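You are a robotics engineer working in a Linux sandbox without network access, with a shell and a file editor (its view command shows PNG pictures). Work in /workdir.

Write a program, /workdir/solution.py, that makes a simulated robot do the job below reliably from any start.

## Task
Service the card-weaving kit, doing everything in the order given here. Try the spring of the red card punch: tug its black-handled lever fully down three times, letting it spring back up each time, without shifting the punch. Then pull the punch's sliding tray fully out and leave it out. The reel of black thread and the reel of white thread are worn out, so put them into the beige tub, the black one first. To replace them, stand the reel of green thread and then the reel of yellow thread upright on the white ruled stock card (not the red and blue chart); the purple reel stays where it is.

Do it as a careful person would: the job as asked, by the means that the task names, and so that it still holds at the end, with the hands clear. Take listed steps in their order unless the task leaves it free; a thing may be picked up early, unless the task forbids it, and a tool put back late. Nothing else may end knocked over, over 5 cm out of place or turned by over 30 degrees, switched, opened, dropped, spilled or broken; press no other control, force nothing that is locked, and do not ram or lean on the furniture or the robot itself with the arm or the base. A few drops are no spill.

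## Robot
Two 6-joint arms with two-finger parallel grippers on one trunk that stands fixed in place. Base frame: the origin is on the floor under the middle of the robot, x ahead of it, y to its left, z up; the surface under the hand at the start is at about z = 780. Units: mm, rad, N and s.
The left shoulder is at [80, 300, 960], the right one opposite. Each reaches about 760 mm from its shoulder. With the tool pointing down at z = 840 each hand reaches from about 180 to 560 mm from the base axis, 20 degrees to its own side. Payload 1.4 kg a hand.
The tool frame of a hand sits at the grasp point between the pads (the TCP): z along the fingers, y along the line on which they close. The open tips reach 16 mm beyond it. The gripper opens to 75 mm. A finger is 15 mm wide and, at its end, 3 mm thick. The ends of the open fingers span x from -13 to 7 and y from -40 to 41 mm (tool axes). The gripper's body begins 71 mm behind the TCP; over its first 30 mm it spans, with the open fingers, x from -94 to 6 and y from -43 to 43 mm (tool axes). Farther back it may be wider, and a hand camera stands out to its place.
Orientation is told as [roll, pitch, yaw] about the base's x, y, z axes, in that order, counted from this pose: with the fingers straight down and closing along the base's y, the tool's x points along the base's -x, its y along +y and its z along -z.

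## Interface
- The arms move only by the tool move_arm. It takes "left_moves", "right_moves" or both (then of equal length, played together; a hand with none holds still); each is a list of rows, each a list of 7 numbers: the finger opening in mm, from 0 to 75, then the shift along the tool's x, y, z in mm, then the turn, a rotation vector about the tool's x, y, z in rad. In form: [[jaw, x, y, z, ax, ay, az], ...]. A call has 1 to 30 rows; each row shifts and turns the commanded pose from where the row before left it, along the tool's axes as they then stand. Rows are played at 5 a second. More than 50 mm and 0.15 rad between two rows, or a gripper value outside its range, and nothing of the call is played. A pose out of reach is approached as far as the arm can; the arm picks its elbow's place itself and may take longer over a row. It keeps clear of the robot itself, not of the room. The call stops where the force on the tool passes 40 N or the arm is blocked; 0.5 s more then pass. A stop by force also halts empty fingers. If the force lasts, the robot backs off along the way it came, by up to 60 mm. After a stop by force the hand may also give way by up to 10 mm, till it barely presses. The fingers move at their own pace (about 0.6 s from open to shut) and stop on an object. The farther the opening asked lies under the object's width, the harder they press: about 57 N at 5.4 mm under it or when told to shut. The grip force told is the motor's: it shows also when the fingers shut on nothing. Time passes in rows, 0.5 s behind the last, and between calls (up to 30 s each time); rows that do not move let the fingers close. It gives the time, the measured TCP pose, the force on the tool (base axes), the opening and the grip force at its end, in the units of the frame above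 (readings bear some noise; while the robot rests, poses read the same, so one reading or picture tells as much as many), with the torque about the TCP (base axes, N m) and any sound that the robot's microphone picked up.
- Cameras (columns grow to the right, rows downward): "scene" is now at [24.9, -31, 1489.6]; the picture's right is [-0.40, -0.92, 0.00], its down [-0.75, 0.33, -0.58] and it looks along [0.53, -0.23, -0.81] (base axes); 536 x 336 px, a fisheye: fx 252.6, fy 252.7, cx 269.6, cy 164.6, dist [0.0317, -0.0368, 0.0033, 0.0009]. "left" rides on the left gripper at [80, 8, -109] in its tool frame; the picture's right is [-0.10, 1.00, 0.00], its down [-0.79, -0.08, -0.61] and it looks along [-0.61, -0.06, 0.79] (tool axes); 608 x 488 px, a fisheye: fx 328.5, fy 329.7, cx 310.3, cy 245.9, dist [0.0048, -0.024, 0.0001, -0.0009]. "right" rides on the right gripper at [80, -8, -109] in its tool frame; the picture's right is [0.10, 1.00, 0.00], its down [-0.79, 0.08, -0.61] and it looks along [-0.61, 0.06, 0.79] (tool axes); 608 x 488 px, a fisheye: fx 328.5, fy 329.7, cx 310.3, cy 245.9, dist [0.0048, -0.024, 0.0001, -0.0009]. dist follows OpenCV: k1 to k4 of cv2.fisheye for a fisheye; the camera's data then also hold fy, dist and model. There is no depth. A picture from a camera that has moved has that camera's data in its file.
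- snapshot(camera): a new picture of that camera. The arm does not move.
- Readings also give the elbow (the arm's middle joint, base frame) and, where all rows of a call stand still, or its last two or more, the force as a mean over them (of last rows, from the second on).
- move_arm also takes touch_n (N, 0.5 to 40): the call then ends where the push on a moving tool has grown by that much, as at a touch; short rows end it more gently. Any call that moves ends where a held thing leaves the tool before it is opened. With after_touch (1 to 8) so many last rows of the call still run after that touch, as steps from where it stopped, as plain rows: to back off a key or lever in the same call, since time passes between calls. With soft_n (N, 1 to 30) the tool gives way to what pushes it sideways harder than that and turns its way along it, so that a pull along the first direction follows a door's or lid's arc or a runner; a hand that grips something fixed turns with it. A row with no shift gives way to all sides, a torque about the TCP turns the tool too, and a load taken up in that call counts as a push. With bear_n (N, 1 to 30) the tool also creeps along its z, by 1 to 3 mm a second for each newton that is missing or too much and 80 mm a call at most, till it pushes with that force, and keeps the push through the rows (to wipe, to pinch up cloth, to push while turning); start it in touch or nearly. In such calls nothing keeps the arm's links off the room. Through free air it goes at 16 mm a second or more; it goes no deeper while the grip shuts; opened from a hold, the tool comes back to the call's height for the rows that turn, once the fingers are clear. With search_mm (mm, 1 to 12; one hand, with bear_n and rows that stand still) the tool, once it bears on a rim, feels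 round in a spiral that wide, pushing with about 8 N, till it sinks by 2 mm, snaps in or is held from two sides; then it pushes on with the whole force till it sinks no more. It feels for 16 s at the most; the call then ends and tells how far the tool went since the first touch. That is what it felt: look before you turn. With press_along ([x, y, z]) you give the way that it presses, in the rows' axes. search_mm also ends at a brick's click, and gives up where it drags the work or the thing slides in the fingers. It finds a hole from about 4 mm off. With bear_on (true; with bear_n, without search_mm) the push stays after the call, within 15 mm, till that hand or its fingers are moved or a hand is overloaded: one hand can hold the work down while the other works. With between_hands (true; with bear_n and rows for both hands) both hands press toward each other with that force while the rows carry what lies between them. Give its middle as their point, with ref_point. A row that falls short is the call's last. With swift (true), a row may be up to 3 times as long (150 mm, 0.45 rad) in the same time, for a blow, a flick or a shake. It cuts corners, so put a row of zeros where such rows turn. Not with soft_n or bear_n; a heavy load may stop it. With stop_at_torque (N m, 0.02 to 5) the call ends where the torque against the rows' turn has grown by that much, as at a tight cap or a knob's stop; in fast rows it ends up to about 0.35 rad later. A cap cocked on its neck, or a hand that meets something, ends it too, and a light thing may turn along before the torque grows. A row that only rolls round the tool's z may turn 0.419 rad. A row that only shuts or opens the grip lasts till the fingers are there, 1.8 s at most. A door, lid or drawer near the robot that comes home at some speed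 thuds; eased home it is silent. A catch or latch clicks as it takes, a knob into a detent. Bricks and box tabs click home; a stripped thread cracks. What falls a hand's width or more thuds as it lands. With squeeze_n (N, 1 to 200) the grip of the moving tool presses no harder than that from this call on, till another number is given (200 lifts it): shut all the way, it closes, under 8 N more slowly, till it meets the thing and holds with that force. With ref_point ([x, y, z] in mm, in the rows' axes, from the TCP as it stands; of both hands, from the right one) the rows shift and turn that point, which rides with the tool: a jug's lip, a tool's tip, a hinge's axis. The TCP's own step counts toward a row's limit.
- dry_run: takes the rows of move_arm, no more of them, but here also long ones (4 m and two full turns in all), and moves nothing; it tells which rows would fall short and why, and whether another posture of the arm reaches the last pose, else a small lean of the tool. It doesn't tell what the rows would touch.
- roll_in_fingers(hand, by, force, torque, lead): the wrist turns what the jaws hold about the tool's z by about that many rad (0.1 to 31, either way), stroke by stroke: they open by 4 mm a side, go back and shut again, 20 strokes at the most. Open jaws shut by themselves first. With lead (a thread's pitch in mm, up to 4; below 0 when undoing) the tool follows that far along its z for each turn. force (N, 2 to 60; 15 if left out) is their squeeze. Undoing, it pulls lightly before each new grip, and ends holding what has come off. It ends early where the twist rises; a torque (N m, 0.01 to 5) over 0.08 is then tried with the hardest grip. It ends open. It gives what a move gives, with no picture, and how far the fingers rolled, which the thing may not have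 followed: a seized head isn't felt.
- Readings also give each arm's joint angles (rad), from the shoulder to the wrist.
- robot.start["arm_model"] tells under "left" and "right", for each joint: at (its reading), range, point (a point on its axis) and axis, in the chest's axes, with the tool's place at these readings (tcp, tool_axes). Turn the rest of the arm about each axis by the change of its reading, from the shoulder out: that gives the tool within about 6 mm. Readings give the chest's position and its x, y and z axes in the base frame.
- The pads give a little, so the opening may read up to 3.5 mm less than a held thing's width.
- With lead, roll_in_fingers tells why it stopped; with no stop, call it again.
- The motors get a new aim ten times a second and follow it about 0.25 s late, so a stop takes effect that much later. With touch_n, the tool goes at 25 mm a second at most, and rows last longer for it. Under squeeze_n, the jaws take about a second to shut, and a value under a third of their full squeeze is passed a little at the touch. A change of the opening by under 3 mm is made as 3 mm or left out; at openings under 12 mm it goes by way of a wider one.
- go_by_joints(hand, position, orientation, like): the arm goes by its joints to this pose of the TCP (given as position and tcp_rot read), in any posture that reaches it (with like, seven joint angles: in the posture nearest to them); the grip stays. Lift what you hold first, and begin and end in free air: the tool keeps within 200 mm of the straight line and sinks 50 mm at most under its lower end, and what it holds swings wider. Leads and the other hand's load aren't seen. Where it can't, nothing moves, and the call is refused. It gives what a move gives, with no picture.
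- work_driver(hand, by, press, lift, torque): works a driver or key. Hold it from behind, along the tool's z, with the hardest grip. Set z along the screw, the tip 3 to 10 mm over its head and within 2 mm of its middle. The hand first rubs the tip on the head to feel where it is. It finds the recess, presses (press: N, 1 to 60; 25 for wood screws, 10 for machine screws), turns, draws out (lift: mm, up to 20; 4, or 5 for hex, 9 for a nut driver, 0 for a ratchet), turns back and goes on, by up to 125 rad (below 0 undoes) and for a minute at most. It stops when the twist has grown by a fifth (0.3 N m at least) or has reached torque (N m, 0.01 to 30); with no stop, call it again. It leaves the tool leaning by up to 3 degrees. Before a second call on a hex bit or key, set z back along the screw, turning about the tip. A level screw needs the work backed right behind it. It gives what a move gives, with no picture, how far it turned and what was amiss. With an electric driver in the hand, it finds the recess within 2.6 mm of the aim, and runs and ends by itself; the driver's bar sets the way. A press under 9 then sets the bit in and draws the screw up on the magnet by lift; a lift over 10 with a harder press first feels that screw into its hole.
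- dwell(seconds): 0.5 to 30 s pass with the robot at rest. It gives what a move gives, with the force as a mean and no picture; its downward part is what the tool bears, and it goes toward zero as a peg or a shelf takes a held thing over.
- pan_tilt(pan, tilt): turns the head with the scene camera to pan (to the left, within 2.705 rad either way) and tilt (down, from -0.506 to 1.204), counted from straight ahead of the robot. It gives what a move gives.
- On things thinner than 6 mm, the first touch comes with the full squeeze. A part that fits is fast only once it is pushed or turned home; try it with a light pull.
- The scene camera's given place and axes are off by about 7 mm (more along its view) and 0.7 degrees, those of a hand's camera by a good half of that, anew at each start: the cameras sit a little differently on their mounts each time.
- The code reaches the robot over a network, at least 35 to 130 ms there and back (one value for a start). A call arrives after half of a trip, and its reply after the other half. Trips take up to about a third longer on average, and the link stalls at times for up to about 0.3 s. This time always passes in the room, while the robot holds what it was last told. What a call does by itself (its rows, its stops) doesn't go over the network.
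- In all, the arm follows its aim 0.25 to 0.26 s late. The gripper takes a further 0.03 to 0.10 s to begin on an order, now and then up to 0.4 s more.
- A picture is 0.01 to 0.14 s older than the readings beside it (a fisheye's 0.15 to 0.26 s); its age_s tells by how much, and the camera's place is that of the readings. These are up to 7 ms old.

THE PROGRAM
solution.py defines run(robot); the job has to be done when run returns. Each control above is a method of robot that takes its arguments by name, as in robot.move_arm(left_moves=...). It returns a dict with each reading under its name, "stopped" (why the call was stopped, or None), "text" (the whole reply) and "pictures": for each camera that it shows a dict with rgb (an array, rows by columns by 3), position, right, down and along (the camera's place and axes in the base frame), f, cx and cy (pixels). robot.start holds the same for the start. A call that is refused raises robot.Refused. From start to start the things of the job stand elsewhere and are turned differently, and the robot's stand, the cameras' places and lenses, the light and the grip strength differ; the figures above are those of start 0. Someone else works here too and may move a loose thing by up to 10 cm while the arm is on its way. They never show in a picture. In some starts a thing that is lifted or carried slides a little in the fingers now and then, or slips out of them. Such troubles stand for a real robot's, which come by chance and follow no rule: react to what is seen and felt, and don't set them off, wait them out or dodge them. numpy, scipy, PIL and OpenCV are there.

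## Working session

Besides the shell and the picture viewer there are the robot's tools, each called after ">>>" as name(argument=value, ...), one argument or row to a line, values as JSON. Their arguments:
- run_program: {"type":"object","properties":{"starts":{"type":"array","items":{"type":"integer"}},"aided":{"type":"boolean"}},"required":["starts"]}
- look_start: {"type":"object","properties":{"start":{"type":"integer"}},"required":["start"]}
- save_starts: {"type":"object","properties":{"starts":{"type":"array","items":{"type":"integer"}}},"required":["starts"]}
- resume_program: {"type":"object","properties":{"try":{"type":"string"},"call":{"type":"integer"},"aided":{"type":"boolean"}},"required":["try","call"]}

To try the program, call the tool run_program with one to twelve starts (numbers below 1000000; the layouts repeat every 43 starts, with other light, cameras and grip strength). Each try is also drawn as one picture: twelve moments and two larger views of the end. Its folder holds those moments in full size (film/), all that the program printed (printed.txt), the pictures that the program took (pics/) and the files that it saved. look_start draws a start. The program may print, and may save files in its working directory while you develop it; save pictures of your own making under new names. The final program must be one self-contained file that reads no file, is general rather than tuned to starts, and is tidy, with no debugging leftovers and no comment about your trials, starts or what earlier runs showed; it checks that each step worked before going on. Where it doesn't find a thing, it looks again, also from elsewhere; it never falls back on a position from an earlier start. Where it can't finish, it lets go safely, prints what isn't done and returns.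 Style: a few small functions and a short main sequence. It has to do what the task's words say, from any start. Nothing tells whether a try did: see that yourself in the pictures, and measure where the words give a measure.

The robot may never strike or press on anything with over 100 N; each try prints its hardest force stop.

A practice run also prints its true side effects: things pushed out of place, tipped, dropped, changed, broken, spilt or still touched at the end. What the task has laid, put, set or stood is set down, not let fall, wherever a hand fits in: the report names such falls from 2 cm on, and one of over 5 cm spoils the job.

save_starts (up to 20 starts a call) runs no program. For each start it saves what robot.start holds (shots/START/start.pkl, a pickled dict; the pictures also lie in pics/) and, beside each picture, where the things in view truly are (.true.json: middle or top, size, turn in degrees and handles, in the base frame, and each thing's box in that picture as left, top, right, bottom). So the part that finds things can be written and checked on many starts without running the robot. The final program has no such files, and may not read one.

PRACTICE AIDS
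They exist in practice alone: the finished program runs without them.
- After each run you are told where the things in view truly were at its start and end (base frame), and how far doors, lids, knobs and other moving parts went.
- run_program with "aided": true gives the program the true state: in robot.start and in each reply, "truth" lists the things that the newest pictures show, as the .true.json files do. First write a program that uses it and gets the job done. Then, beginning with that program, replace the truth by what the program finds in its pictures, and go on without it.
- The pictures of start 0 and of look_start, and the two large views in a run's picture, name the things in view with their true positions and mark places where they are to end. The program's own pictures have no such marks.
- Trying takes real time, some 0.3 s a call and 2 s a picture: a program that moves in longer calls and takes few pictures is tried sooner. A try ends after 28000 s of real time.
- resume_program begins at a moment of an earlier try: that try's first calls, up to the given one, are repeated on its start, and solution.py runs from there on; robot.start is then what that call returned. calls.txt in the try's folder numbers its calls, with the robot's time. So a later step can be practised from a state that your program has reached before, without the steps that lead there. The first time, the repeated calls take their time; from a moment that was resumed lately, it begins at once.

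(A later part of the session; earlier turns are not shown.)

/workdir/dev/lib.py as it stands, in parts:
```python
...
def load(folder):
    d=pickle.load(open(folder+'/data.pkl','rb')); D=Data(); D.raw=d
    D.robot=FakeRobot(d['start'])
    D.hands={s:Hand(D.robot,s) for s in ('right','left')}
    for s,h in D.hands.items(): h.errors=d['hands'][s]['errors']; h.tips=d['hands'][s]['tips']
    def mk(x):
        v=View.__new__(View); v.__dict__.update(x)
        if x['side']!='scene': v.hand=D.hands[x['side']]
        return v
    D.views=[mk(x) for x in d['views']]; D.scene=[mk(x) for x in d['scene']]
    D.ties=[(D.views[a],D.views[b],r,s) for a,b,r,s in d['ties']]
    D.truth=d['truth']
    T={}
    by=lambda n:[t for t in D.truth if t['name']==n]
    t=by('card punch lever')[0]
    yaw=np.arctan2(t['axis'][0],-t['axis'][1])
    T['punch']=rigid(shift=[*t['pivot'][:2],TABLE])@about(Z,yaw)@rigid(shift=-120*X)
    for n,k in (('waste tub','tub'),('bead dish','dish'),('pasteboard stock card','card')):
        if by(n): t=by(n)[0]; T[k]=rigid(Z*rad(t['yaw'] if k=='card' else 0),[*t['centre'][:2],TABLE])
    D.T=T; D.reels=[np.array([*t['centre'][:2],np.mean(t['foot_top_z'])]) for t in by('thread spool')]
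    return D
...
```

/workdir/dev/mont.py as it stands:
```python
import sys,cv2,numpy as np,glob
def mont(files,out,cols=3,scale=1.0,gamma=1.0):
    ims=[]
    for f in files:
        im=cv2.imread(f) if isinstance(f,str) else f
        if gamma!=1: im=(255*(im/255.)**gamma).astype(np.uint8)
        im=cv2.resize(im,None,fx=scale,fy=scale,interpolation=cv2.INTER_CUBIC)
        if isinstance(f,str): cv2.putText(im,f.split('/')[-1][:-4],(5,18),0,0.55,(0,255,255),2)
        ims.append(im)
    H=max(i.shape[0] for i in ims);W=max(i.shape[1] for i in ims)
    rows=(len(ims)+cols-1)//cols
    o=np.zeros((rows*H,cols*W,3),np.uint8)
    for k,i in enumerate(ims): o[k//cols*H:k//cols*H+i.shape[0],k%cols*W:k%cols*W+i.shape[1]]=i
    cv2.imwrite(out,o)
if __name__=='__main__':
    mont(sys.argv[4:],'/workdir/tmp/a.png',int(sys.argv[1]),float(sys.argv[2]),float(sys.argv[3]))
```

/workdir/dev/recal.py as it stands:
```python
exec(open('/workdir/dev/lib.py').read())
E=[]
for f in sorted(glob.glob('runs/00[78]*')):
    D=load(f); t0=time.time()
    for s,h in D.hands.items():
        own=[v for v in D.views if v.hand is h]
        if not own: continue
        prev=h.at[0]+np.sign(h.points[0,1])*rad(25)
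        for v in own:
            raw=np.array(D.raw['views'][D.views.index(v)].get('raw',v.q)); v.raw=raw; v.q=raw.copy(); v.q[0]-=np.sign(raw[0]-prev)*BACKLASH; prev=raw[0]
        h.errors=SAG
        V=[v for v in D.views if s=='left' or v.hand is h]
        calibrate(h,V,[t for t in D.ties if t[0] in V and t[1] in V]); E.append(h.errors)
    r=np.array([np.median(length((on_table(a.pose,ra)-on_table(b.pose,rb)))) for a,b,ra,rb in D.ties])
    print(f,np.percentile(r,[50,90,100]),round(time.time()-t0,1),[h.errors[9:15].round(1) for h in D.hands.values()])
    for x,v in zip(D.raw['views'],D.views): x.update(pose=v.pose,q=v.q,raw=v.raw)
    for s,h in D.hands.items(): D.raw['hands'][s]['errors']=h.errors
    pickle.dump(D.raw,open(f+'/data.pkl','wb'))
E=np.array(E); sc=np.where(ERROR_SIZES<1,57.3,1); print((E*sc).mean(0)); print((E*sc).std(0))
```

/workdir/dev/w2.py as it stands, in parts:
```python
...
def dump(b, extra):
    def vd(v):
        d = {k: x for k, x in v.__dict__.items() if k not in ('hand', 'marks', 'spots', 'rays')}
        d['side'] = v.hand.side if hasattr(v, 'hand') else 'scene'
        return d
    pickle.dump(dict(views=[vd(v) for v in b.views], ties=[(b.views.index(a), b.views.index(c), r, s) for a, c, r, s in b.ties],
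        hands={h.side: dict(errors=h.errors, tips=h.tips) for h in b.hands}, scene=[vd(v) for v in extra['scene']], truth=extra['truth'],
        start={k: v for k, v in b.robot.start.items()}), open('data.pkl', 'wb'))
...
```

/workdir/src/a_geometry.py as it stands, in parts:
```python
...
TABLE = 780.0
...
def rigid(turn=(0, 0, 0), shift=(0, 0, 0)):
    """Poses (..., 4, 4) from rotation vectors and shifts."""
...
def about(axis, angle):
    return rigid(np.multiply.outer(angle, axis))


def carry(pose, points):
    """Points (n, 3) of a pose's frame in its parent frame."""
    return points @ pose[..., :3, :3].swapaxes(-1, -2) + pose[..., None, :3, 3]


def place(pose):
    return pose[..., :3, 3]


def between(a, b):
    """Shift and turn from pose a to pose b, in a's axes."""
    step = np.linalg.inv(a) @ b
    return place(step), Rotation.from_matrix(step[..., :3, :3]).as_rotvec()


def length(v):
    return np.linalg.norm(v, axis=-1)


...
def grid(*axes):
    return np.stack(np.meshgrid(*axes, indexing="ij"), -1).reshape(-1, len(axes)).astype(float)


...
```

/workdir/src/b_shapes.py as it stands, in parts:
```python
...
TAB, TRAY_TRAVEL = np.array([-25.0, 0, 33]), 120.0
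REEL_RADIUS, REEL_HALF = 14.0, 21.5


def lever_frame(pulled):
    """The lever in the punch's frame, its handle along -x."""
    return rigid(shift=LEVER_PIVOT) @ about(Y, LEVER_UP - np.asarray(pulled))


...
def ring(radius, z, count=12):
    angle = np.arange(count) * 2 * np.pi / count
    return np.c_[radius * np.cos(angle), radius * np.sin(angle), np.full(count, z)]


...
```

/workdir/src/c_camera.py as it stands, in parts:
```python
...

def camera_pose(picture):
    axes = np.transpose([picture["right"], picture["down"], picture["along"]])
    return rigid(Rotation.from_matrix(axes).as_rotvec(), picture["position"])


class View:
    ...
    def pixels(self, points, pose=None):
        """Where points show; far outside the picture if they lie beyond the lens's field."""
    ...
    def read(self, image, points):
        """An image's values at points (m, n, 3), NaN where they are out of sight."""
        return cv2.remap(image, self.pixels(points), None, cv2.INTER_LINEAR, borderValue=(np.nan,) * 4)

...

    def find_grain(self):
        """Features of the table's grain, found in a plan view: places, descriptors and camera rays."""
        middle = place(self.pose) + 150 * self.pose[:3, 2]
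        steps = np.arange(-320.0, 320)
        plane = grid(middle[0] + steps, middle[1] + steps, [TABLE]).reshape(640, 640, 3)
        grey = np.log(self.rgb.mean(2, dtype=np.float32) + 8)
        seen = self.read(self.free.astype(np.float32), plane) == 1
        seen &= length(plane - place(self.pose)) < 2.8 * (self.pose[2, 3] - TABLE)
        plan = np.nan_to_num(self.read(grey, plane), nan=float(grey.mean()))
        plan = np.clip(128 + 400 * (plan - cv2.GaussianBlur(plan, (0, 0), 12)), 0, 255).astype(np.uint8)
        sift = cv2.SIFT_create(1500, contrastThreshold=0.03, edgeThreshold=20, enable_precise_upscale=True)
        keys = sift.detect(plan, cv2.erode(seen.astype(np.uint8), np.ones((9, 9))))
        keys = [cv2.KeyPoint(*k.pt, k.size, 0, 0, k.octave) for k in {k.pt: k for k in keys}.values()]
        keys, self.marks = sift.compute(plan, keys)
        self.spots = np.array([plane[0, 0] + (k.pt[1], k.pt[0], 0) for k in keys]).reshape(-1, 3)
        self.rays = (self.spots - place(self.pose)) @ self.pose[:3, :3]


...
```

>>> run_program(
  starts=[0,3,14],
  aided=true,
)

```text
start 0: the program ran to its end; ended at 198 s after 147 calls; force stops 0; side effects: none; picture: runs/010_start0/film.png
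truly, at the start (base frame, mm): card punch lever middle [667.0, 60.0, 932.0], turned to -0.0 degrees (shut 0.0, open 36.0); card punch tray middle [659.0, 60.0, 801.0], slid to 0.0 (shut 0.0, open 120.0); thread spool middle [590.0, -154.0, 805.0], turned -90.0 degrees; waste tub middle [609.0, -359.0, 828.0], turned -3.0 degrees; thread spool middle [590.0, -186.0, 805.0], turned -90.0 degrees; thread spool middle [414.0, -112.0, 801.0], turned -168.0 degrees; pasteboard stock card middle [479.0, -236.0, 780.0], turned -92.0 degrees; thread spool middle [387.0, -155.0, 801.0], turned -90.0 degrees; ink pad middle [470.0, 450.0, 788.0], turned -90.0 degrees; thread spool middle [480.0, -470.0, 801.0], turned -90.0 degrees; sponge middle [600.0, 300.0, 796.0]; bead dish middle [590.0, -170.0, 796.0], turned -90.0 degrees; rubber stamp middle [630.0, 470.0, 819.0], turned -90.0 degrees; threading chart middle [733.0, -280.0, 780.0], its own corners [[677.0, -190.0, 780.0], [671.0, -365.0, 780.0], [789.0, -370.0, 780.0], [795.0, -194.0, 780.0]], 100% lying open; green card blank middle [740.0, 375.0, 780.0], turned -95.0 degrees; card punch middle [630.0, 60.0, 827.0], turned -90.0 degrees
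truly, at the end (base frame, mm): card punch lever middle [667.0, 60.0, 932.0], turned to -0.0 degrees (shut 0.0, open 36.0); card punch tray middle [659.0, 60.0, 801.0], slid to 0.0 (shut 0.0, open 120.0); thread spool middle [590.0, -154.0, 805.0], turned -90.0 degrees; waste tub middle [609.0, -359.0, 828.0], turned -3.0 degrees; thread spool middle [590.0, -186.0, 805.0], turned -90.0 degrees; thread spool middle [414.0, -112.0, 801.0], turned -168.0 degrees; pasteboard stock card middle [479.0, -236.0, 780.0], turned -92.0 degrees; thread spool middle [387.0, -155.0, 801.0], turned -90.0 degrees; ink pad middle [470.0, 450.0, 788.0], turned -90.0 degrees; thread spool middle [480.0, -470.0, 801.0], turned -90.0 degrees; sponge middle [600.0, 300.0, 796.0]; rubber stamp middle [630.0, 470.0, 819.0], turned -90.0 degrees; bead dish middle [590.0, -170.0, 796.0], turned -90.0 degrees
truly, parts that move: card punch lever turns from 0 (shut) to 36 (open) degrees: -0 at the start, -0 to -0 on the way, -0 at the end; card punch tray slides from 0 (shut) to 120 (open) mm: 0 at the start, 0 to 0 on the way, 0 at the end; bead box lid turns from 0 (shut) to 170 (open) degrees: -0 at the start, -0 to -0 on the way, -0 at the end; card punch ram slides from 0 (shut) to 10 (open) mm: -0 at the start, -0 to -0 on the way, -0 at the end
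right 0 [[21.0, 14.3, 7.0, 1.8, 1.8, 1.8, 1.5], [1.9, 2.1, -0.1, 3.5, 7.3, 10.0, 12.2]] [ 2.   1.4 -1.   1.9  0.5 -3.6]
right 35 [[19.8, 12.1, 5.2, 1.1, 0.0, 0.2, -0.4], [3.1, 1.9, 1.6, 4.4, 12.0, 20.7, 28.0]] [ 1.9  1.8 -0.6  1.7  0.5 -4.2]
left 0 [[21.0, 15.1, 7.3, 4.1, 4.0, 3.2, 2.9], [1.5, 0.0, 0.9, 4.2, 5.8, 9.4, 11.6]] [10.3 10.4  1.6  2.2  0.7 -4. ]
left 35 [[21.5, 14.2, 7.7, 2.1, 2.1, 1.2, -0.0], [2.8, 2.1, 2.5, 5.8, 10.4, 16.5, 21.9]] [11.4 10.  -0.5  2.   0.8 -5.5]
ties 70 cpu 13

start 3: the program ran to its end; ended at 199 s after 149 calls; force stops 1, the hardest at 49 N; side effects: none; picture: runs/010_start3/film.png
truly, at the start (base frame, mm): card punch lever middle [617.0, 110.0, 932.0], turned to -0.0 degrees (shut 0.0, open 36.0); card punch tray middle [609.0, 110.0, 801.0], slid to 0.0 (shut 0.0, open 120.0); thread spool middle [540.0, -104.0, 805.0], turned -90.0 degrees; waste tub middle [588.0, -263.0, 828.0], turned -85.0 degrees; thread spool middle [540.0, -136.0, 805.0], turned -90.0 degrees; thread spool middle [342.0, -46.0, 801.0], turned 175.0 degrees; pasteboard stock card middle [378.0, -107.0, 780.0], turned -173.0 degrees; thread spool middle [487.0, -236.0, 801.0], turned 22.0 degrees; thread spool middle [430.0, -420.0, 801.0], turned -90.0 degrees; sponge middle [550.0, 350.0, 796.0]; ink pad middle [420.0, 500.0, 788.0], turned -90.0 degrees; bead dish middle [540.0, -120.0, 796.0], turned -90.0 degrees; rubber stamp middle [580.0, 520.0, 819.0], turned -90.0 degrees; card punch middle [580.0, 110.0, 827.0], turned -90.0 degrees; threading chart middle [683.0, -230.0, 780.0], its own corners [[627.0, -140.0, 780.0], [621.0, -315.0, 780.0], [739.0, -320.0, 780.0], [745.0, -144.0, 780.0]], 100% lying open;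 green card blank middle [690.0, 425.0, 780.0], turned -95.0 degrees
truly, at the end (base frame, mm): card punch lever middle [617.0, 110.0, 932.0], turned to -0.0 degrees (shut 0.0, open 36.0); card punch tray middle [609.0, 110.0, 801.0], slid to 0.0 (shut 0.0, open 120.0); thread spool middle [540.0, -104.0, 805.0], turned -90.0 degrees; waste tub middle [588.0, -263.0, 828.0], turned -85.0 degrees; thread spool middle [540.0, -136.0, 805.0], turned -90.0 degrees; thread spool middle [342.0, -46.0, 801.0], turned 175.0 degrees; pasteboard stock card middle [378.0, -107.0, 780.0], turned -173.0 degrees; thread spool middle [487.0, -236.0, 801.0], turned 22.0 degrees; thread spool middle [430.0, -420.0, 801.0], turned -90.0 degrees; ink pad middle [420.0, 500.0, 788.0], turned -90.0 degrees; sponge middle [550.0, 350.0, 796.0]; rubber stamp middle [580.0, 520.0, 819.0], turned -90.0 degrees; bead dish middle [540.0, -120.0, 796.0], turned -90.0 degrees
truly, parts that move: card punch lever turns from 0 (shut) to 36 (open) degrees: -0 at the start, -0 to -0 on the way, -0 at the end; card punch tray slides from 0 (shut) to 120 (open) mm: 0 at the start, 0 to 0 on the way, 0 at the end; card punch ram slides from 0 (shut) to 10 (open) mm: -0 at the start, -0 to -0 on the way, -0 at the end; bead box lid turns from 0 (shut) to 170 (open) degrees: -0 at the start, -0 to -0 on the way, -0 at the end
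right 0 [[20.0, 12.8, 5.7, 3.4, 3.1, 3.4, 3.5], [1.3, 1.3, 1.9, 5.4, 11.4, 15.2, 18.8]] [-0.5  0.7  3.   2.   0.7 -4.6]
right 35 [[19.7, 11.8, 5.1, 2.4, 1.9, -0.5, 2.1], [3.0, 1.4, 2.4, 9.8, 23.8, 32.5, 2.7]] [-0.5  1.4  1.9  2.3  0.5 -4.3]
left 0 [[19.7, 13.8, 6.1, 3.3, 3.3, 3.2, 2.8], [1.5, 1.9, 2.4, 4.7, 7.9, 11.6, 15.0]] [14.1  9.8  1.7  2.1 -0.1 -4.4]
left 35 [[19.5, 12.6, 4.5, 0.9, 0.6, 0.1, -3.1], [2.0, 3.4, 2.1, 7.3, 17.0, 26.3, 30.8]] [15.7  8.8 -1.9  2.  -0.  -6.1]
ties 64 cpu 13

start 14: the program ran to its end; ended at 197 s after 148 calls; force stops 0; side effects: none; picture: runs/010_start14/film.png
truly, at the start (base frame, mm): card punch lever middle [667.0, 60.0, 932.0], turned to -0.0 degrees (shut 0.0, open 36.0); card punch tray middle [659.0, 60.0, 801.0], slid to 0.0 (shut 0.0, open 120.0); thread spool middle [590.0, -154.0, 805.0], turned -90.0 degrees; waste tub middle [616.0, -337.0, 828.0], turned 150.0 degrees; thread spool middle [590.0, -186.0, 805.0], turned -90.0 degrees; thread spool middle [425.0, 32.0, 801.0], turned -35.0 degrees; pasteboard stock card middle [462.0, -88.0, 780.0], turned 111.0 degrees; thread spool middle [385.0, -252.0, 801.0], turned 103.0 degrees; ink pad middle [470.0, 450.0, 788.0], turned -90.0 degrees; thread spool middle [480.0, -470.0, 801.0], turned -90.0 degrees; sponge middle [600.0, 300.0, 796.0]; bead dish middle [590.0, -170.0, 796.0], turned -90.0 degrees; rubber stamp middle [630.0, 470.0, 819.0], turned -90.0 degrees; threading chart middle [733.0, -280.0, 780.0], its own corners [[677.0, -190.0, 780.0], [671.0, -365.0, 780.0], [789.0, -370.0, 780.0], [795.0, -194.0, 780.0]], 100% lying open; green card blank middle [740.0, 375.0, 780.0], turned -95.0 degrees; card punch middle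 [630.0, 60.0, 827.0], turned -90.0 degrees
truly, at the end (base frame, mm): card punch lever middle [667.0, 60.0, 932.0], turned to -0.0 degrees (shut 0.0, open 36.0); card punch tray middle [659.0, 60.0, 801.0], slid to 0.0 (shut 0.0, open 120.0); thread spool middle [590.0, -154.0, 805.0], turned -90.0 degrees; waste tub middle [616.0, -337.0, 828.0], turned 150.0 degrees; thread spool middle [590.0, -186.0, 805.0], turned -90.0 degrees; thread spool middle [425.0, 32.0, 801.0], turned -35.0 degrees; pasteboard stock card middle [462.0, -88.0, 780.0], turned 111.0 degrees; thread spool middle [385.0, -252.0, 801.0], turned 103.0 degrees; ink pad middle [470.0, 450.0, 788.0], turned -90.0 degrees; thread spool middle [480.0, -470.0, 801.0], turned -90.0 degrees; sponge middle [600.0, 300.0, 796.0]; rubber stamp middle [630.0, 470.0, 819.0], turned -90.0 degrees; bead dish middle [590.0, -170.0, 796.0], turned -90.0 degrees
truly, parts that move: card punch lever turns from 0 (shut) to 36 (open) degrees: -0 at the start, -0 to -0 on the way, -0 at the end; card punch tray slides from 0 (shut) to 120 (open) mm: 0 at the start, 0 to 0 on the way, 0 at the end; card punch ram slides from 0 (shut) to 10 (open) mm: -0 at the start, -0 to -0 on the way, -0 at the end; bead box lid turns from 0 (shut) to 170 (open) degrees: -0 at the start, -0 to -0 on the way, -0 at the end
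right 0 [[20.5, 13.9, 7.0, 2.9, 2.9, 2.2, 2.2], [1.9, 1.3, 2.0, 4.7, 7.6, 9.2, 12.5]] [-1.6 -0.6  0.1  1.6  0.3 -5.8]
right 35 [[20.0, 13.4, 6.9, 1.2, 0.7, 0.9, 0.1], [2.0, 2.6, 2.1, 6.5, 14.2, 19.6, 25.8]] [-1.5 -0.7 -0.7  1.7  0.3 -5.9]
left 0 [[21.9, 14.4, 7.7, 3.8, 2.6, 2.5, 2.5], [1.8, 0.6, 1.9, 3.8, 6.6, 8.8, 11.0]] [-1.1  6.   0.8  2.5  0.3 -5.7]
left 35 [[20.6, 14.7, 7.4, 1.9, 1.8, 1.0, 0.9], [2.7, 1.7, 3.1, 4.2, 9.9, 15.6, 21.8]] [-1.4  5.9  1.8  2.3  0.3 -6.2]
ties 72 cpu 12
```

```bash
cd /workdir; sed -i 's/FINGERTIPS = .*/FINGERTIPS = np.array([[4.3, -39.6, 16.0], [4.3, 39.6, 16.0]])/' src/d_hand.py; python3 dev/recal.py | tail -2
cat > dev/stats.py <<'EOF'
exec(open('/workdir/dev/lib.py').read())
def logs(v):
    im=np.log(v.rgb.astype(np.float32)+6); f=np.dstack([im.mean(2),im[...,0]-im[...,1],im[...,2]-im[...,1]])
    f[v.free==0]=np.nan
    mid=place(v.pose)+150*v.pose[:3,2]; st=np.arange(-240.,240,6)
    w=np.nanmedian(v.read(f,grid(mid[0]+st,mid[1]+st,[TABLE]).reshape(80,80,3)).reshape(-1,3),0)
    return f-w,w
St={}
for f in sorted(glob.glob('runs/00[78]*')):
    D=load(f)
    for v in D.views: v.f,v.w=logs(v)
    found=[]
    for c in D.reels:
        best=c+[0,0,21.5]
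        for span,step,dz in ((30,1.5,[0]),(2,.4,np.arange(-4,4.1,.5))):
            C=best+grid(np.arange(-span,span+.1,step),np.arange(-span,span+.1,step),dz); num=0;den=0
            for v in D.views:
                if abs(v.pixels(best[None])[0]-[304,160]).max()>330 or length(best-place(v.pose))>450: continue
                g=np.ascontiguousarray(v.f[...,0]); R=lambda r:v.read(g,C[:,None]+ring(r,0,12)).mean(1)
                s=R(8)-R(1)+R(12)-R(16); num=num+np.nan_to_num(s); den=den+np.isfinite(s)
            if np.isscalar(num): break
            best=C[np.argmax(num/(den+1))]
        found.append(best-[0,0,21.5])
    found=np.array(found); T=np.array(D.reels); d=found-T; ok=length(d-np.median(d,0))<12
    g=least_squares(lambda x:(carry(rigid(Z*x[2],[x[0],x[1],0]),T[ok])-found[ok])[:,:2].ravel(),[0,0,0]).x; G=rigid(Z*g[2],[g[0],g[1],0])
    print(f,g[:2],np.degrees(g[2]).round(2),(found-carry(G,T)).round(1).tolist())
    pickle.dump(G,open(f+'/gauge.pkl','wb'))
    P=G@D.T['punch']; R=carry(G,T); loc=carry(np.linalg.inv(P),R)
    for v in D.views:
        def add(name,pts,n):
            pts=np.asarray(pts,float); to=place(v.pose)-pts; ok=((to*n).sum(-1)/length(to)>.45)&(length(to)<450)
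            if ok.any():
                x=v.read(v.f,pts[ok][None])[0]; x=x[np.isfinite(x[:,0])]
                if len(x): St.setdefault(name,[]).append(np.median(x,0))
        rest=sorted([i for i in range(len(R)) if loc[i,2]<23 and length(loc[i,:2]-[-150,-530])>5],key=lambda i:-loc[i,1])
        for i,c in enumerate(R):
            name=('black' if loc[i,1]>-230 else 'white') if loc[i,2]>23 else 'purple' if i not in rest else ['green','yellow'][rest.index(i)]
            add(name,c+ring(12.3,6),ring(1,0)); add('flange',c+ring(8,21.5),Z); add('hole',c+ring(.5,21.5),Z)
        add('red',carry(P,grid([-130,-90,-50],[-40,0,40],[15])),Z); add('red side',carry(P,grid([30,60,100],[-53],[25,45])),-P[:3,1])
        add('tab',carry(P,grid([-28],[-10,0,10],[28,38])),-P[:3,0]); L=P@lever_frame(0); add('handle',carry(L,grid([-140,-160,-175],[0],[7])),L[:3,2]); add('handle side',carry(L,grid([-140,-160,-175],[-11],[0])),-L[:3,1])
        add('card',carry(G@D.T['card'],grid([-50,0,50],[-30,0,30],[0])),Z)
        add('tub out',carry(G@D.T['tub'],ring(57,60)),ring(1,0)); add('tub in',carry(G@D.T['tub'],ring(58,80)),ring(-1,0))
        add('dish in',carry(G@D.T['dish'],ring(44,28)),ring(-1,0)); add('dish out',carry(G@D.T['dish'],ring(44,24)),ring(1,0))
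        St.setdefault('wood abs',[]).append(v.w)
        for k in range(6): add('wood',carry(P,np.array([[np.random.uniform(-200,100),np.random.uniform(70,150),0]])),Z)
for k,x in St.items():
    x=np.array(x); print(k.ljust(11),len(x),*[np.percentile(x[:,j],[3,20,50,80,97]) for j in range(3)])
EOF
python3 dev/stats.py 2>&1 | grep -v Warn
```

```text
[ 0.09  0.74 -0.35 -0.94 -0.33  0.13  0.09 -0.26 -0.   -2.31  3.03  0.69  1.15  0.58 -3.29 -0.16 -0.06  0.03  0.62  0.94  0.04]
[ 0.36  0.21  0.45  2.03  1.22  2.19  0.18  0.24  0.01 11.47  4.44  3.37  0.58  0.53  1.54  0.16  0.16  0.2   2.97  3.06  4.5 ]
runs/007_start0 [11.25  5.85] 0.02 [[0.0, -0.1, 0.0], [-0.1, -0.5, 0.0], [-0.4, -1.1, 0.0], [0.7, -0.4, -0.5], [-0.2, 2.0, 2.5]]
runs/007_start4 [-5.13 -2.55] 0.27 [[0.4, 0.3, 0.0], [23.2, 22.6, 0.0], [0.8, 0.6, -1.5], [-0.5, -0.6, -0.5], [-0.6, -0.3, 2.0]]
runs/008_start1 [-2.87  1.97] -0.21 [[-0.1, -0.0, 0.0], [-0.4, -0.0, 0.5], [0.3, 0.8, 0.5], [-0.1, 0.1, 0.5], [0.3, -0.8, -2.0]]
Traceback (most recent call last):
  File "/workdir/dev/stats.py", line 43, in <module>
    add('dish in',carry(G@D.T['dish'],ring(44,28)),ring(-1,0)); add('dish out',carry(G@D.T['dish'],ring(44,24)),ring(1,0))
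                          ~~~^^^^^^^^
KeyError: 'dish'
```

```bash
cd /workdir; python3 - <<'EOF'
s=open('dev/lib.py').read()
s=s.replace("    D.truth=d['truth']\n","""    D.truth=list(d['truth'])
    n=int(folder.split('start')[-1])
    for f in glob.glob(f'/workdir/shots/{n}/pics/*.true.json'):
        for t in json.load(open(f))['things']:
            if not any(u['name']==t['name'] and length(np.subtract(u['centre'],t['centre']))<5 for u in D.truth): D.truth.append(t)
""")
s=s.replace("    D.T=T;","    T.setdefault('dish',T['punch']@rigid(shift=[-40,-230,0]))\n    D.T=T;")
open('dev/lib.py','w').write(s)
EOF
python3 dev/stats.py 2>&1 | grep -v Warn
```

```text
runs/007_start0 [11.25  5.85] 0.02 [[0.0, -0.1, 0.0], [-0.1, -0.5, 0.0], [-0.4, -1.1, 0.0], [0.7, -0.4, -0.5], [-0.2, 2.0, 2.5]]
runs/007_start4 [-5.13 -2.55] 0.27 [[0.4, 0.3, 0.0], [23.2, 22.6, 0.0], [0.8, 0.6, -1.5], [-0.5, -0.6, -0.5], [-0.6, -0.3, 2.0]]
runs/008_start1 [-2.87  1.97] -0.21 [[-0.1, -0.0, 0.0], [-0.4, -0.0, 0.5], [0.3, 0.8, 0.5], [-0.1, 0.1, 0.5], [0.3, -0.8, -2.0]]
runs/008_start11 [ 1.64 -2.22] 0.1 [[0.1, 0.1, -0.5], [0.0, 32.0, -0.5], [-0.1, 0.6, -0.5], [0.2, -0.5, -0.5], [-0.1, -0.2, 0.0]]
runs/008_start14 [0.94 2.07] -0.09 [[-0.3, -0.0, 0.0], [-0.3, -0.3, 0.0], [0.2, 1.2, -1.0], [0.3, -1.1, -0.5], [0.1, 0.3, 1.5]]
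runs/008_start19 [2.17 1.51] 0.31 [[-0.0, -32.2, 0.0], [-0.2, -0.4, 0.0], [0.1, 0.7, 0.0], [-0.5, -0.5, 0.0], [0.6, 0.3, -3.0]]
runs/008_start20 [-19.6    3.04] 0.64 [[-1.1, -0.7, 1.5], [-0.4, -0.3, 1.0], [0.5, 1.7, 0.0], [0.7, -0.6, -0.5], [0.3, -0.2, 0.0]]
runs/008_start24 [ 2.9  -2.13] -0.47 [[-0.4, -0.1, -0.5], [-0.1, 31.8, -0.5], [0.1, -0.1, 0.5], [0.5, -0.0, 0.0], [-0.2, 0.2, 1.5]]
runs/008_start28 [-3.61  1.32] -0.26 [[0.1, -0.1, -0.5], [-0.1, -0.1, -0.5], [-0.4, 2.4, -0.5], [-0.4, -0.9, 0.0], [0.8, -1.3, -1.5]]
runs/008_start3 [27.52  3.26] 0.11 [[0.7, -30.9, 1.0], [0.6, 0.9, 1.0], [-1.3, 2.5, -0.0], [0.9, -0.4, 0.5], [-0.2, -3.0, -0.0]]
runs/008_start31 [-0.62 -3.69] -0.46 [[-1.1, -0.6, 0.0], [-0.9, -0.6, -0.5], [1.0, -0.5, -1.0], [0.0, 0.9, 1.0], [1.0, 0.7, 0.0]]
runs/008_start7 [-2.65  0.55] 0.3 [[-0.1, -32.1, -0.5], [-0.2, -0.2, -0.5], [0.0, -0.2, -0.5], [0.1, 0.0, -0.0], [0.1, 0.4, 1.0]]
white       85 [-0.23 -0.07  0.06  0.17  0.36] [-0.17 -0.15 -0.14 -0.13 -0.1 ] [0.06 0.1  0.14 0.16 0.2 ]
flange      347 [0.65 0.77 0.82 0.89 1.  ] [-0.17 -0.15 -0.13 -0.11 -0.09] [0.09 0.12 0.14 0.17 0.19]
green       75 [-1.12 -0.92 -0.77 -0.5  -0.28] [-0.88 -0.83 -0.74 -0.67 -0.6 ] [-0.57 -0.5  -0.43 -0.38 -0.34]
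hole        322 [-0.84 -0.36 -0.09  0.2   0.61] [-0.23 -0.15 -0.13 -0.1   0.03] [-0.31  0.02  0.09  0.13  0.2 ]
yellow      45 [-0.55 -0.44 -0.25 -0.09  0.12] [-0.03  0.    0.04  0.08  0.11] [-1.53 -1.43 -1.35 -1.3  -1.24]
purple      24 [-0.78 -0.67 -0.6  -0.54 -0.34] [0.26 0.27 0.3  0.31 0.35] [0.65 0.73 0.81 0.85 0.95]
card        103 [0.76 0.82 0.88 0.97 1.06] [-0.19 -0.16 -0.14 -0.11 -0.1 ] [0.08 0.1  0.13 0.16 0.2 ]
tub out     68 [-0.08  0.    0.15  0.27  0.52] [-0.16 -0.11 -0.09 -0.07 -0.04] [-0.05 -0.02  0.03  0.08  0.14]
tub in      52 [0.23 0.34 0.44 0.51 0.75] [-0.18 -0.14 -0.11 -0.09 -0.05] [-0.05  0.    0.03  0.08  0.16]
dish out    94 [-0.34 -0.18  0.01  0.16  0.43] [-0.16 -0.13 -0.08 -0.05 -0.02] [-0.07  0.    0.08  0.14  0.19]
wood abs    184 [4.22 4.37 4.45 4.58 4.7 ] [0.08 0.13 0.16 0.2  0.27] [-0.38 -0.33 -0.29 -0.25 -0.19]
black       91 [-1.29 -1.11 -1.03 -0.93  0.56] [-0.18 -0.15 -0.12 -0.1  -0.07] [0.05 0.09 0.11 0.15 0.18]
dish in     75 [0.27 0.41 0.5  0.61 0.7 ] [-0.16 -0.14 -0.12 -0.1  -0.07] [0.05 0.08 0.1  0.13 0.17]
red         119 [-0.22 -0.13 -0.06 -0.02  0.12] [0.45 0.5  0.53 0.55 0.58] [-0.02  0.02  0.06  0.1   0.15]
tab         70 [-1.5  -1.38 -1.25 -1.15 -0.97] [0.06 0.12 0.17 0.22 0.3 ] [0.12 0.15 0.21 0.24 0.28]
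red side    15 [-0.7  -0.63 -0.53 -0.23 -0.15] [0.48 0.5  0.51 0.54 0.58] [0.03 0.05 0.1  0.12 0.15]
handle side 15 [-1.17 -1.02 -0.94 -0.8  -0.63] [-0.19 -0.17 -0.12 -0.11 -0.09] [0.12 0.13 0.16 0.22 0.28]
wood        303 [-0.17 -0.02  0.1   0.2   0.34] [-0.02 -0.01  0.01  0.02  0.05] [-0.1  -0.06 -0.02  0.    0.03]
```

```bash
cd /workdir; cat > src/e_find.py <<'EOF'


# ---------------------------------------------------------------- finding things

def outline(half_x, half_y, z, count=5):
    """Points along a rectangle's edges and their outward directions."""
    along = np.linspace(-0.9, 0.9, count)
    points = np.vstack([grid([-1, 1], along, [1]), grid(along, [-1, 1], [1])])
    return points * (half_x, half_y, z), np.trunc(points) * (1, 1, 0)


def rings(*sizes, count=12):
    """Points on circles (radius, z) and their outward directions."""
    return np.vstack([ring(*size, count) for size in sizes]), np.tile(ring(1, 0, count), (len(sizes), 1))


def reel_pattern(colour):
    ends = np.repeat([Z, -Z], 8, 0)
    face, out = rings((9, REEL_HALF), (9, -REEL_HALF), count=8)
    return [("white", face, ends), ("brighter", face - 8.2 * out, ends, face - 1.5 * out),
            (colour, *rings((12.3, -12), (12.3, 0), (12.3, 12))),
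            ("brighter", face + 6.5 * out, ends, face + 3.5 * out)]


def vessel_pattern(colour, rim, height, *walls):
    lip, out = rings((rim, height), count=24)
    wall, facing = rings(*walls)
    return [(colour, wall - 3 * facing, 0.5 * Z - facing), ("not " + colour, lip + 6 * out, -out),
            ("unlike", lip + 2 * out, Z, lip - 1.5 * out), (colour, wall, facing + 0.3 * Z)]


def card_pattern():
    edge, out = outline(63.5, 38, 0)
    return [("white", grid([-45, 0, 45], [-22, 22], [0]), Z), ("not white", edge + 10 * out, Z),
            ("white", edge - 8 * out, Z), ("brighter", edge + 2 * out, Z, edge - 2 * out)]


def punch_pattern():
    bed, out = outline(75, 55, 15)
    bed, top = bed - 75 * X, outline(71, 52, 60)[0] + 75 * X
    free = out[:, 0] < 1
    return [("red", np.vstack([grid([-125, -50], [-35, 35], [15]), grid([25, 80], [-35, 35], [60])]), Z),
            ("not red", np.vstack([bed + 18 * out, top + 18 * out])[np.r_[free, out[:, 0] > -1]], Z),
            ("red", np.vstack([(bed - 3 * out)[free], top - 3 * out]), Z),
            ("not red", (bed + 2 * out)[free], -out[free] + 0.4 * Z),
            ("not red", (bed + 2 * out - 15 * Z)[free], out[free] + 0.4 * Z),
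            ("black", TAB + grid([-3], [-12, 0, 12], [-8, 0, 8]), Z - X)]


# Terms: (what is expected, at which points, facing which way[, points to compare them with]).
PATTERNS = {
    "punch": punch_pattern(),
    "lever": [("black", grid(np.linspace(-184, -128, 6), [-8, 0, 8], [-4, 4]), Z - X),
              ("not black", grid([-197, -175, -150], [-18, 18], [0]), Z - X)],
    "tray": [("black", grid([-3], [-13, 0, 13], [-9, 0, 10]), Z - X), ("red", grid([-3], [-26, 26], [-9, 0]), Z - X)],
    "tub": vessel_pattern("beige", 62, 95, (60, 85), (57, 62)),
    "dish": vessel_pattern("grey", 47.5, 33, (46, 28), (43, 20)),
    "card": card_pattern(),
    **{name: reel_pattern("grey" if name == "white" else name) for name in REELS},
}


def agreement(views, poses, kind, points, facing, others=None):
    """How well the views bear out one term of a pattern at each pose, from 0 to 1."""
    here, facing = carry(poses, points).astype(np.float32), np.atleast_2d(facing) @ poses[:, :3, :3].swapaxes(1, 2)
    total, seen = np.full(len(poses), 0.02), np.full(len(poses), 0.08)
    for view in views:
        sight = place(view.pose).astype(np.float32) - here
        distance = length(sight)
        if others is None:
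            value = view.read(view.match(kind.split()[-1]), here)
            value = 1 - value if kind.startswith("not") else value
        else:
            step = view.read(view.tones, carry(poses, others)) - view.read(view.tones, here)
            value = np.tanh(np.maximum(step[..., 0], 0) / 0.5 if kind == "brighter" else length(step * (2, 5, 5)))
        weight = ((sight * facing).sum(-1) > 0.25 * distance) * np.isfinite(value) / (0.5 + (distance / view.range) ** 4)
        total += (weight * np.nan_to_num(value)).mean(1)
        seen += weight.mean(1)
    return total / seen


def rate(name, views, poses):
    """The poses that best fit a thing's pattern, best first, and their scores; poor ones drop out term by term."""
    product = np.ones(len(poses))
    for term in PATTERNS[name]:
        product *= 0.1 + np.concatenate([agreement(views, poses[i:i + 8000], *term) for i in range(0, len(poses), 8000)])
        best = np.argsort(-product)[:max(300, len(poses) // 6)]
        poses, product = poses[best], product[best]
    return poses, product ** (1 / len(PATTERNS[name])) - 0.1


def fit(name, views, poses, freedom):
    """The best pose near the given ones and its score; freedom is the first step (turn, shift) in the thing's axes."""
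    dice = np.random.default_rng(0)
    for size in 0.7 ** np.arange(7):
        poses = rate(name, views, poses)[0][:int(40 * size) + 6]
        steps = dice.normal(size=(240, 6)) * freedom * size
        poses = np.vstack([poses, poses[np.arange(240) % len(poses)] @ rigid(steps[:, :3], steps[:, 3:])])
    poses, scores = rate(name, views, poses)
    return poses[0], scores[0]
EOF
python3 - <<'EOF'
s=open('/workdir/src/b_shapes.py').read()
s=s.replace("REEL_RADIUS, REEL_HALF = 14.0, 21.5\n","REELS = (\"black\", \"white\", \"green\", \"yellow\", \"purple\")\nREEL_RADIUS, REEL_HALF = 14.0, 21.5\n")
open('/workdir/src/b_shapes.py','w').write(s)
s=open('/workdir/src/c_camera.py').read()
s=s.replace('''def camera_pose''','''# Ranges of log brightness, log red/green and log blue/green, each counted from the table's.
COLOURS = {
    "white": [(0.55, 3), (-0.22, -0.06), (0.04, 0.26)],
    "grey": [(-0.35, 3), (-0.22, -0.08), (0.06, 0.26)],
    "beige": [(-0.25, 0.9), (-0.2, -0.06), (-0.08, 0.16)],
    "black": [(-4, -0.7), (-0.25, 0.3), (0.0, 0.35)],
    "red": [(-1, 0.8), (0.3, 0.8), (-0.1, 0.25)],
    "green": [(-1.6, 0.6), (-1.2, -0.45), (-0.8, -0.15)],
    "yellow": [(-1, 1), (-0.15, 0.25), (-2.2, -0.8)],
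    "purple": [(-1.3, 0.4), (0.12, 0.5), (0.5, 1.3)],
}


def camera_pose''')
s=s.replace('''    def find_grain''','''    def find_tones(self, reach):
        """Take the colours relative to the table's; reach is the distance up to which the view is trusted."""
        logs = np.log(self.rgb.astype(np.float32) + 6)
        tones = np.dstack([logs.mean(2), logs[..., 0] - logs[..., 1], logs[..., 2] - logs[..., 1]])
        tones[self.free == 0] = np.nan
        middle, steps = place(self.pose) + reach / 2 * self.pose[:3, 2], np.linspace(-reach, reach, 80)
        table = self.read(tones, grid(middle[0] + steps, middle[1] + steps, [TABLE])[None])[0]
        self.tones, self.range, self.matches = tones - np.nanmedian(table, 0), reach, {}

    def match(self, colour):
        """How well each pixel fits a colour, from 0 to 1."""
        if colour not in self.matches:
            low, high = np.float32(COLOURS[colour]).T
            beyond = np.maximum(low - self.tones, self.tones - high) / np.float32([0.25, 0.05, 0.07])
            self.matches[colour] = np.clip(1 - beyond.max(2), 0, 1)
        return self.matches[colour]

    def find_grain''')
open('/workdir/src/c_camera.py','w').write(s)
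EOF
cat >> dev/lib.py <<'EOF'
def truth_things(D,f):
    G=pickle.load(open(f+'/gauge.pkl','rb')) if os.path.exists(f+'/gauge.pkl') else np.eye(4)
    T={k:G@p for k,p in D.T.items()}; R=carry(G,np.array(D.reels)); loc=carry(np.linalg.inv(T['punch']),R)
    rest=sorted([i for i in range(len(R)) if loc[i,2]<23 and length(loc[i,:2]-[-150,-530])>5],key=lambda i:-loc[i,1])
    for i,c in enumerate(R):
        name=('black' if loc[i,1]>-230 else 'white') if loc[i,2]>23 else 'purple' if i not in rest else ['green','yellow'][rest.index(i)]
        T[name]=rigid(shift=c)
    T['lever']=T['punch']@lever_frame(0); T['tray']=T['punch']@rigid(shift=TAB)
    return T
EOF
cat > dev/det.py <<'EOF'
exec(open('/workdir/dev/lib.py').read())
def spread(hands,step,turns,z):
    xy=grid(np.arange(-100,950,step),np.arange(-1100,1100,step),[z])
    r=np.array([length((xy-h.points[0])[:,:2]) for h in hands]).min(0)
    xy=xy[(r>200)&(r<760)]
    return (rigid(shift=xy)[:,None]@about(Z,np.array(turns,float))).reshape(-1,4,4)
for f in sys.argv[1:]:
    D=load(f); T=truth_things(D,f); hs=[h for h in D.hands.values() if h.tips is not None]
    for v in D.views: v.find_tones(300)
    for v in D.scene: v.find_tones(900)
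    out=f[9:]+' '; t0=time.time()
    p,s=fit('punch',D.scene,spread(list(D.hands.values()),16,np.arange(40)*np.pi/20,TABLE),[0,0,.06,8,8,0])
    def rep(n,p,s):
        if n not in T: return f'{n} ? {s:.2f} | '
        d,t=between(T[n],p); a=np.degrees(t[2]) if n=='punch' else (np.degrees(t[2])+90)%180-90 if n=='card' else 0
        return f'{n} {d[0]:.1f} {d[1]:.1f}'+(f' {a:.1f}°' if a else '')+f' {s:.2f} | '
    out+=rep('punch',p,s)+f'{time.time()-t0:.1f}s '
    p,s=fit('punch',D.views,p[None],[0,0,.04,12,12,0]); out+=rep('punch',p,s)
    for n,step,turns,z in (('tub',10,[0],0),('dish',6,[0],0),('card',12,np.arange(12)*np.pi/12,0),('black',4,[0],25.5),('white',4,[0],25.5),('green',4,[0],21.5),('yellow',4,[0],21.5),('purple',4,[0],21.5)):
        p,s=fit(n,D.views,spread(hs,step,turns,TABLE+z),[0,0,.1*(len(turns)>1),step/2,step/2,0]); out+=rep(n,p,s)
    print(out,f'{time.time()-t0:.0f}s',flush=True)
EOF
ls -d runs/007* runs/008* | xargs -P2 -n6 python3 dev/det.py
```

```text
start0 punch -12.5 -8.7 1.1° 0.77 | 1.0s punch 0.6 1.1 -0.3° 0.93 | tub 2.9 -1.5 0.72 | dish 1.8 -0.4 0.74 | card 0.4 0.8 0.0° 0.94 | black -0.3 -0.2 0.73 | white -0.2 -0.0 0.79 | green -0.3 -0.5 0.80 | yellow -0.2 -1.0 0.78 | purple 0.9 -1.4 0.74 |  31s
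start20 punch 24.3 2.4 -3.6° 0.73 | 0.9s punch 2.3 1.6 -0.7° 0.93 | tub 5.4 -1.4 0.63 | dish 3.9 -0.5 0.70 | card 1.1 -0.1 -0.6° 0.91 | black 0.4 -0.1 0.62 | white 0.1 -0.5 0.68 | green 0.1 1.8 0.80 | yellow -0.0 -1.1 0.77 | purple 0.2 -0.2 0.77 |  32s
start4 punch 7.5 6.1 0.9° 0.80 | 1.2s punch 0.9 2.0 0.2° 0.88 | tub 3.4 -2.4 0.75 | dish 0.9 -0.5 0.84 | card 0.3 -0.7 0.2° 0.95 | black 0.6 0.2 0.79 | white 0.5 -0.4 0.82 | green 0.1 0.2 0.85 | yellow -0.8 -0.2 0.83 | purple -1.3 -2.4 0.78 |  14s
start24 punch 18.4 10.5 -1.3° 0.80 | 1.1s punch 0.0 -0.0 -0.3° 0.92 | tub 4.0 -1.1 0.69 | dish 2.3 -0.9 0.71 | card -0.7 -0.2 0.3° 0.94 | black -1.7 -0.2 0.65 | white -2.0 0.0 0.71 | green 1.0 0.0 0.81 | yellow -0.1 -0.7 0.78 | purple 1.1 -0.2 0.66 |  34s
start1 punch 0.5 16.1 -0.1° 0.79 | 1.0s punch 3.3 0.1 -1.2° 0.92 | tub 0.8 0.1 0.79 | dish 1.7 -0.7 0.77 | card -0.6 0.5 -0.8° 0.92 | black 0.2 0.2 0.82 | white -0.3 0.2 0.81 | green 0.5 0.9 0.79 | yellow 0.3 -0.1 0.81 | purple -0.7 -0.9 0.86 |  34s
start28 punch 28.3 7.4 -3.0° 0.76 | 1.0s punch 1.0 1.3 -0.5° 0.94 | tub 2.1 0.2 0.81 | dish 1.7 0.3 0.79 | card -0.1 -0.1 0.1° 0.95 | black -1.0 0.1 0.75 | white -0.6 -0.1 0.80 | green -0.5 2.5 0.86 | yellow -0.2 -0.8 0.83 | purple -0.2 -2.0 0.85 |  31s
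start11 punch 11.0 13.4 -0.3° 0.78 | 1.0s punch 2.2 0.3 -0.5° 0.94 | tub -0.0 -0.2 0.78 | dish 2.1 -0.4 0.76 | card 0.0 0.5 0.1° 0.95 | black -1.0 -0.1 0.70 | white -1.4 -0.2 0.79 | green -0.3 0.5 0.87 | yellow -0.3 -0.2 0.87 | purple -1.2 -0.7 0.73 |  30s
start3 punch -14.1 -4.9 -1.5° 0.80 | 0.9s punch 3.4 5.4 -0.3° 0.91 | tub 3.8 0.4 0.73 | dish 3.7 0.7 0.79 | card 0.2 -2.4 0.4° 0.92 | black 1.4 1.8 0.78 | white 1.4 1.1 0.81 | green -1.1 3.3 0.78 | yellow 0.5 -0.9 0.84 | purple -0.2 -3.4 0.80 |  31s
start14 punch -5.7 -8.6 0.7° 0.79 | 1.0s punch 1.1 1.0 -0.5° 0.93 | tub 1.7 1.0 0.79 | dish 1.7 -0.5 0.79 | card 0.3 -0.3 -0.2° 0.94 | black -0.6 -0.4 0.79 | white -0.9 -0.3 0.83 | green -0.6 1.0 0.86 | yellow -0.8 -1.7 0.81 | purple 0.4 -1.4 0.75 |  30s
start31 punch -9.1 36.3 1.4° 0.72 | 0.9s punch 3.4 -0.4 -0.7° 0.91 | tub -0.2 0.9 0.80 | dish 2.0 -1.4 0.76 | card -0.2 0.3 -0.5° 0.94 | black -1.5 -0.5 0.79 | white -1.7 -0.8 0.83 | green -0.3 -0.0 0.86 | yellow -0.4 0.7 0.82 | purple 0.9 0.2 0.82 |  28s
start19 punch -1.1 -14.2 -3.3° 0.85 | 0.8s punch 2.0 -0.1 -0.1° 0.91 | tub 0.1 -1.5 0.83 | dish 0.6 -1.0 0.82 | card 0.0 -0.7 -0.7° 0.93 | black -0.4 -0.8 0.78 | white -0.8 -0.9 0.86 | green 0.2 1.6 0.81 | yellow -1.0 -0.5 0.83 | purple -1.4 0.5 0.83 |  27s
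start7 punch -1.8 3.8 -2.0° 0.78 | 0.9s punch 2.7 0.3 -0.8° 0.93 | tub -0.6 0.4 0.79 | dish 1.8 -0.2 0.79 | card 0.6 0.1 -0.4° 0.95 | black -0.8 -0.1 0.78 | white -1.3 -0.2 0.83 | green -0.4 0.0 0.83 | yellow 0.5 -0.8 0.82 | purple 1.2 0.2 0.82 |  28s
```

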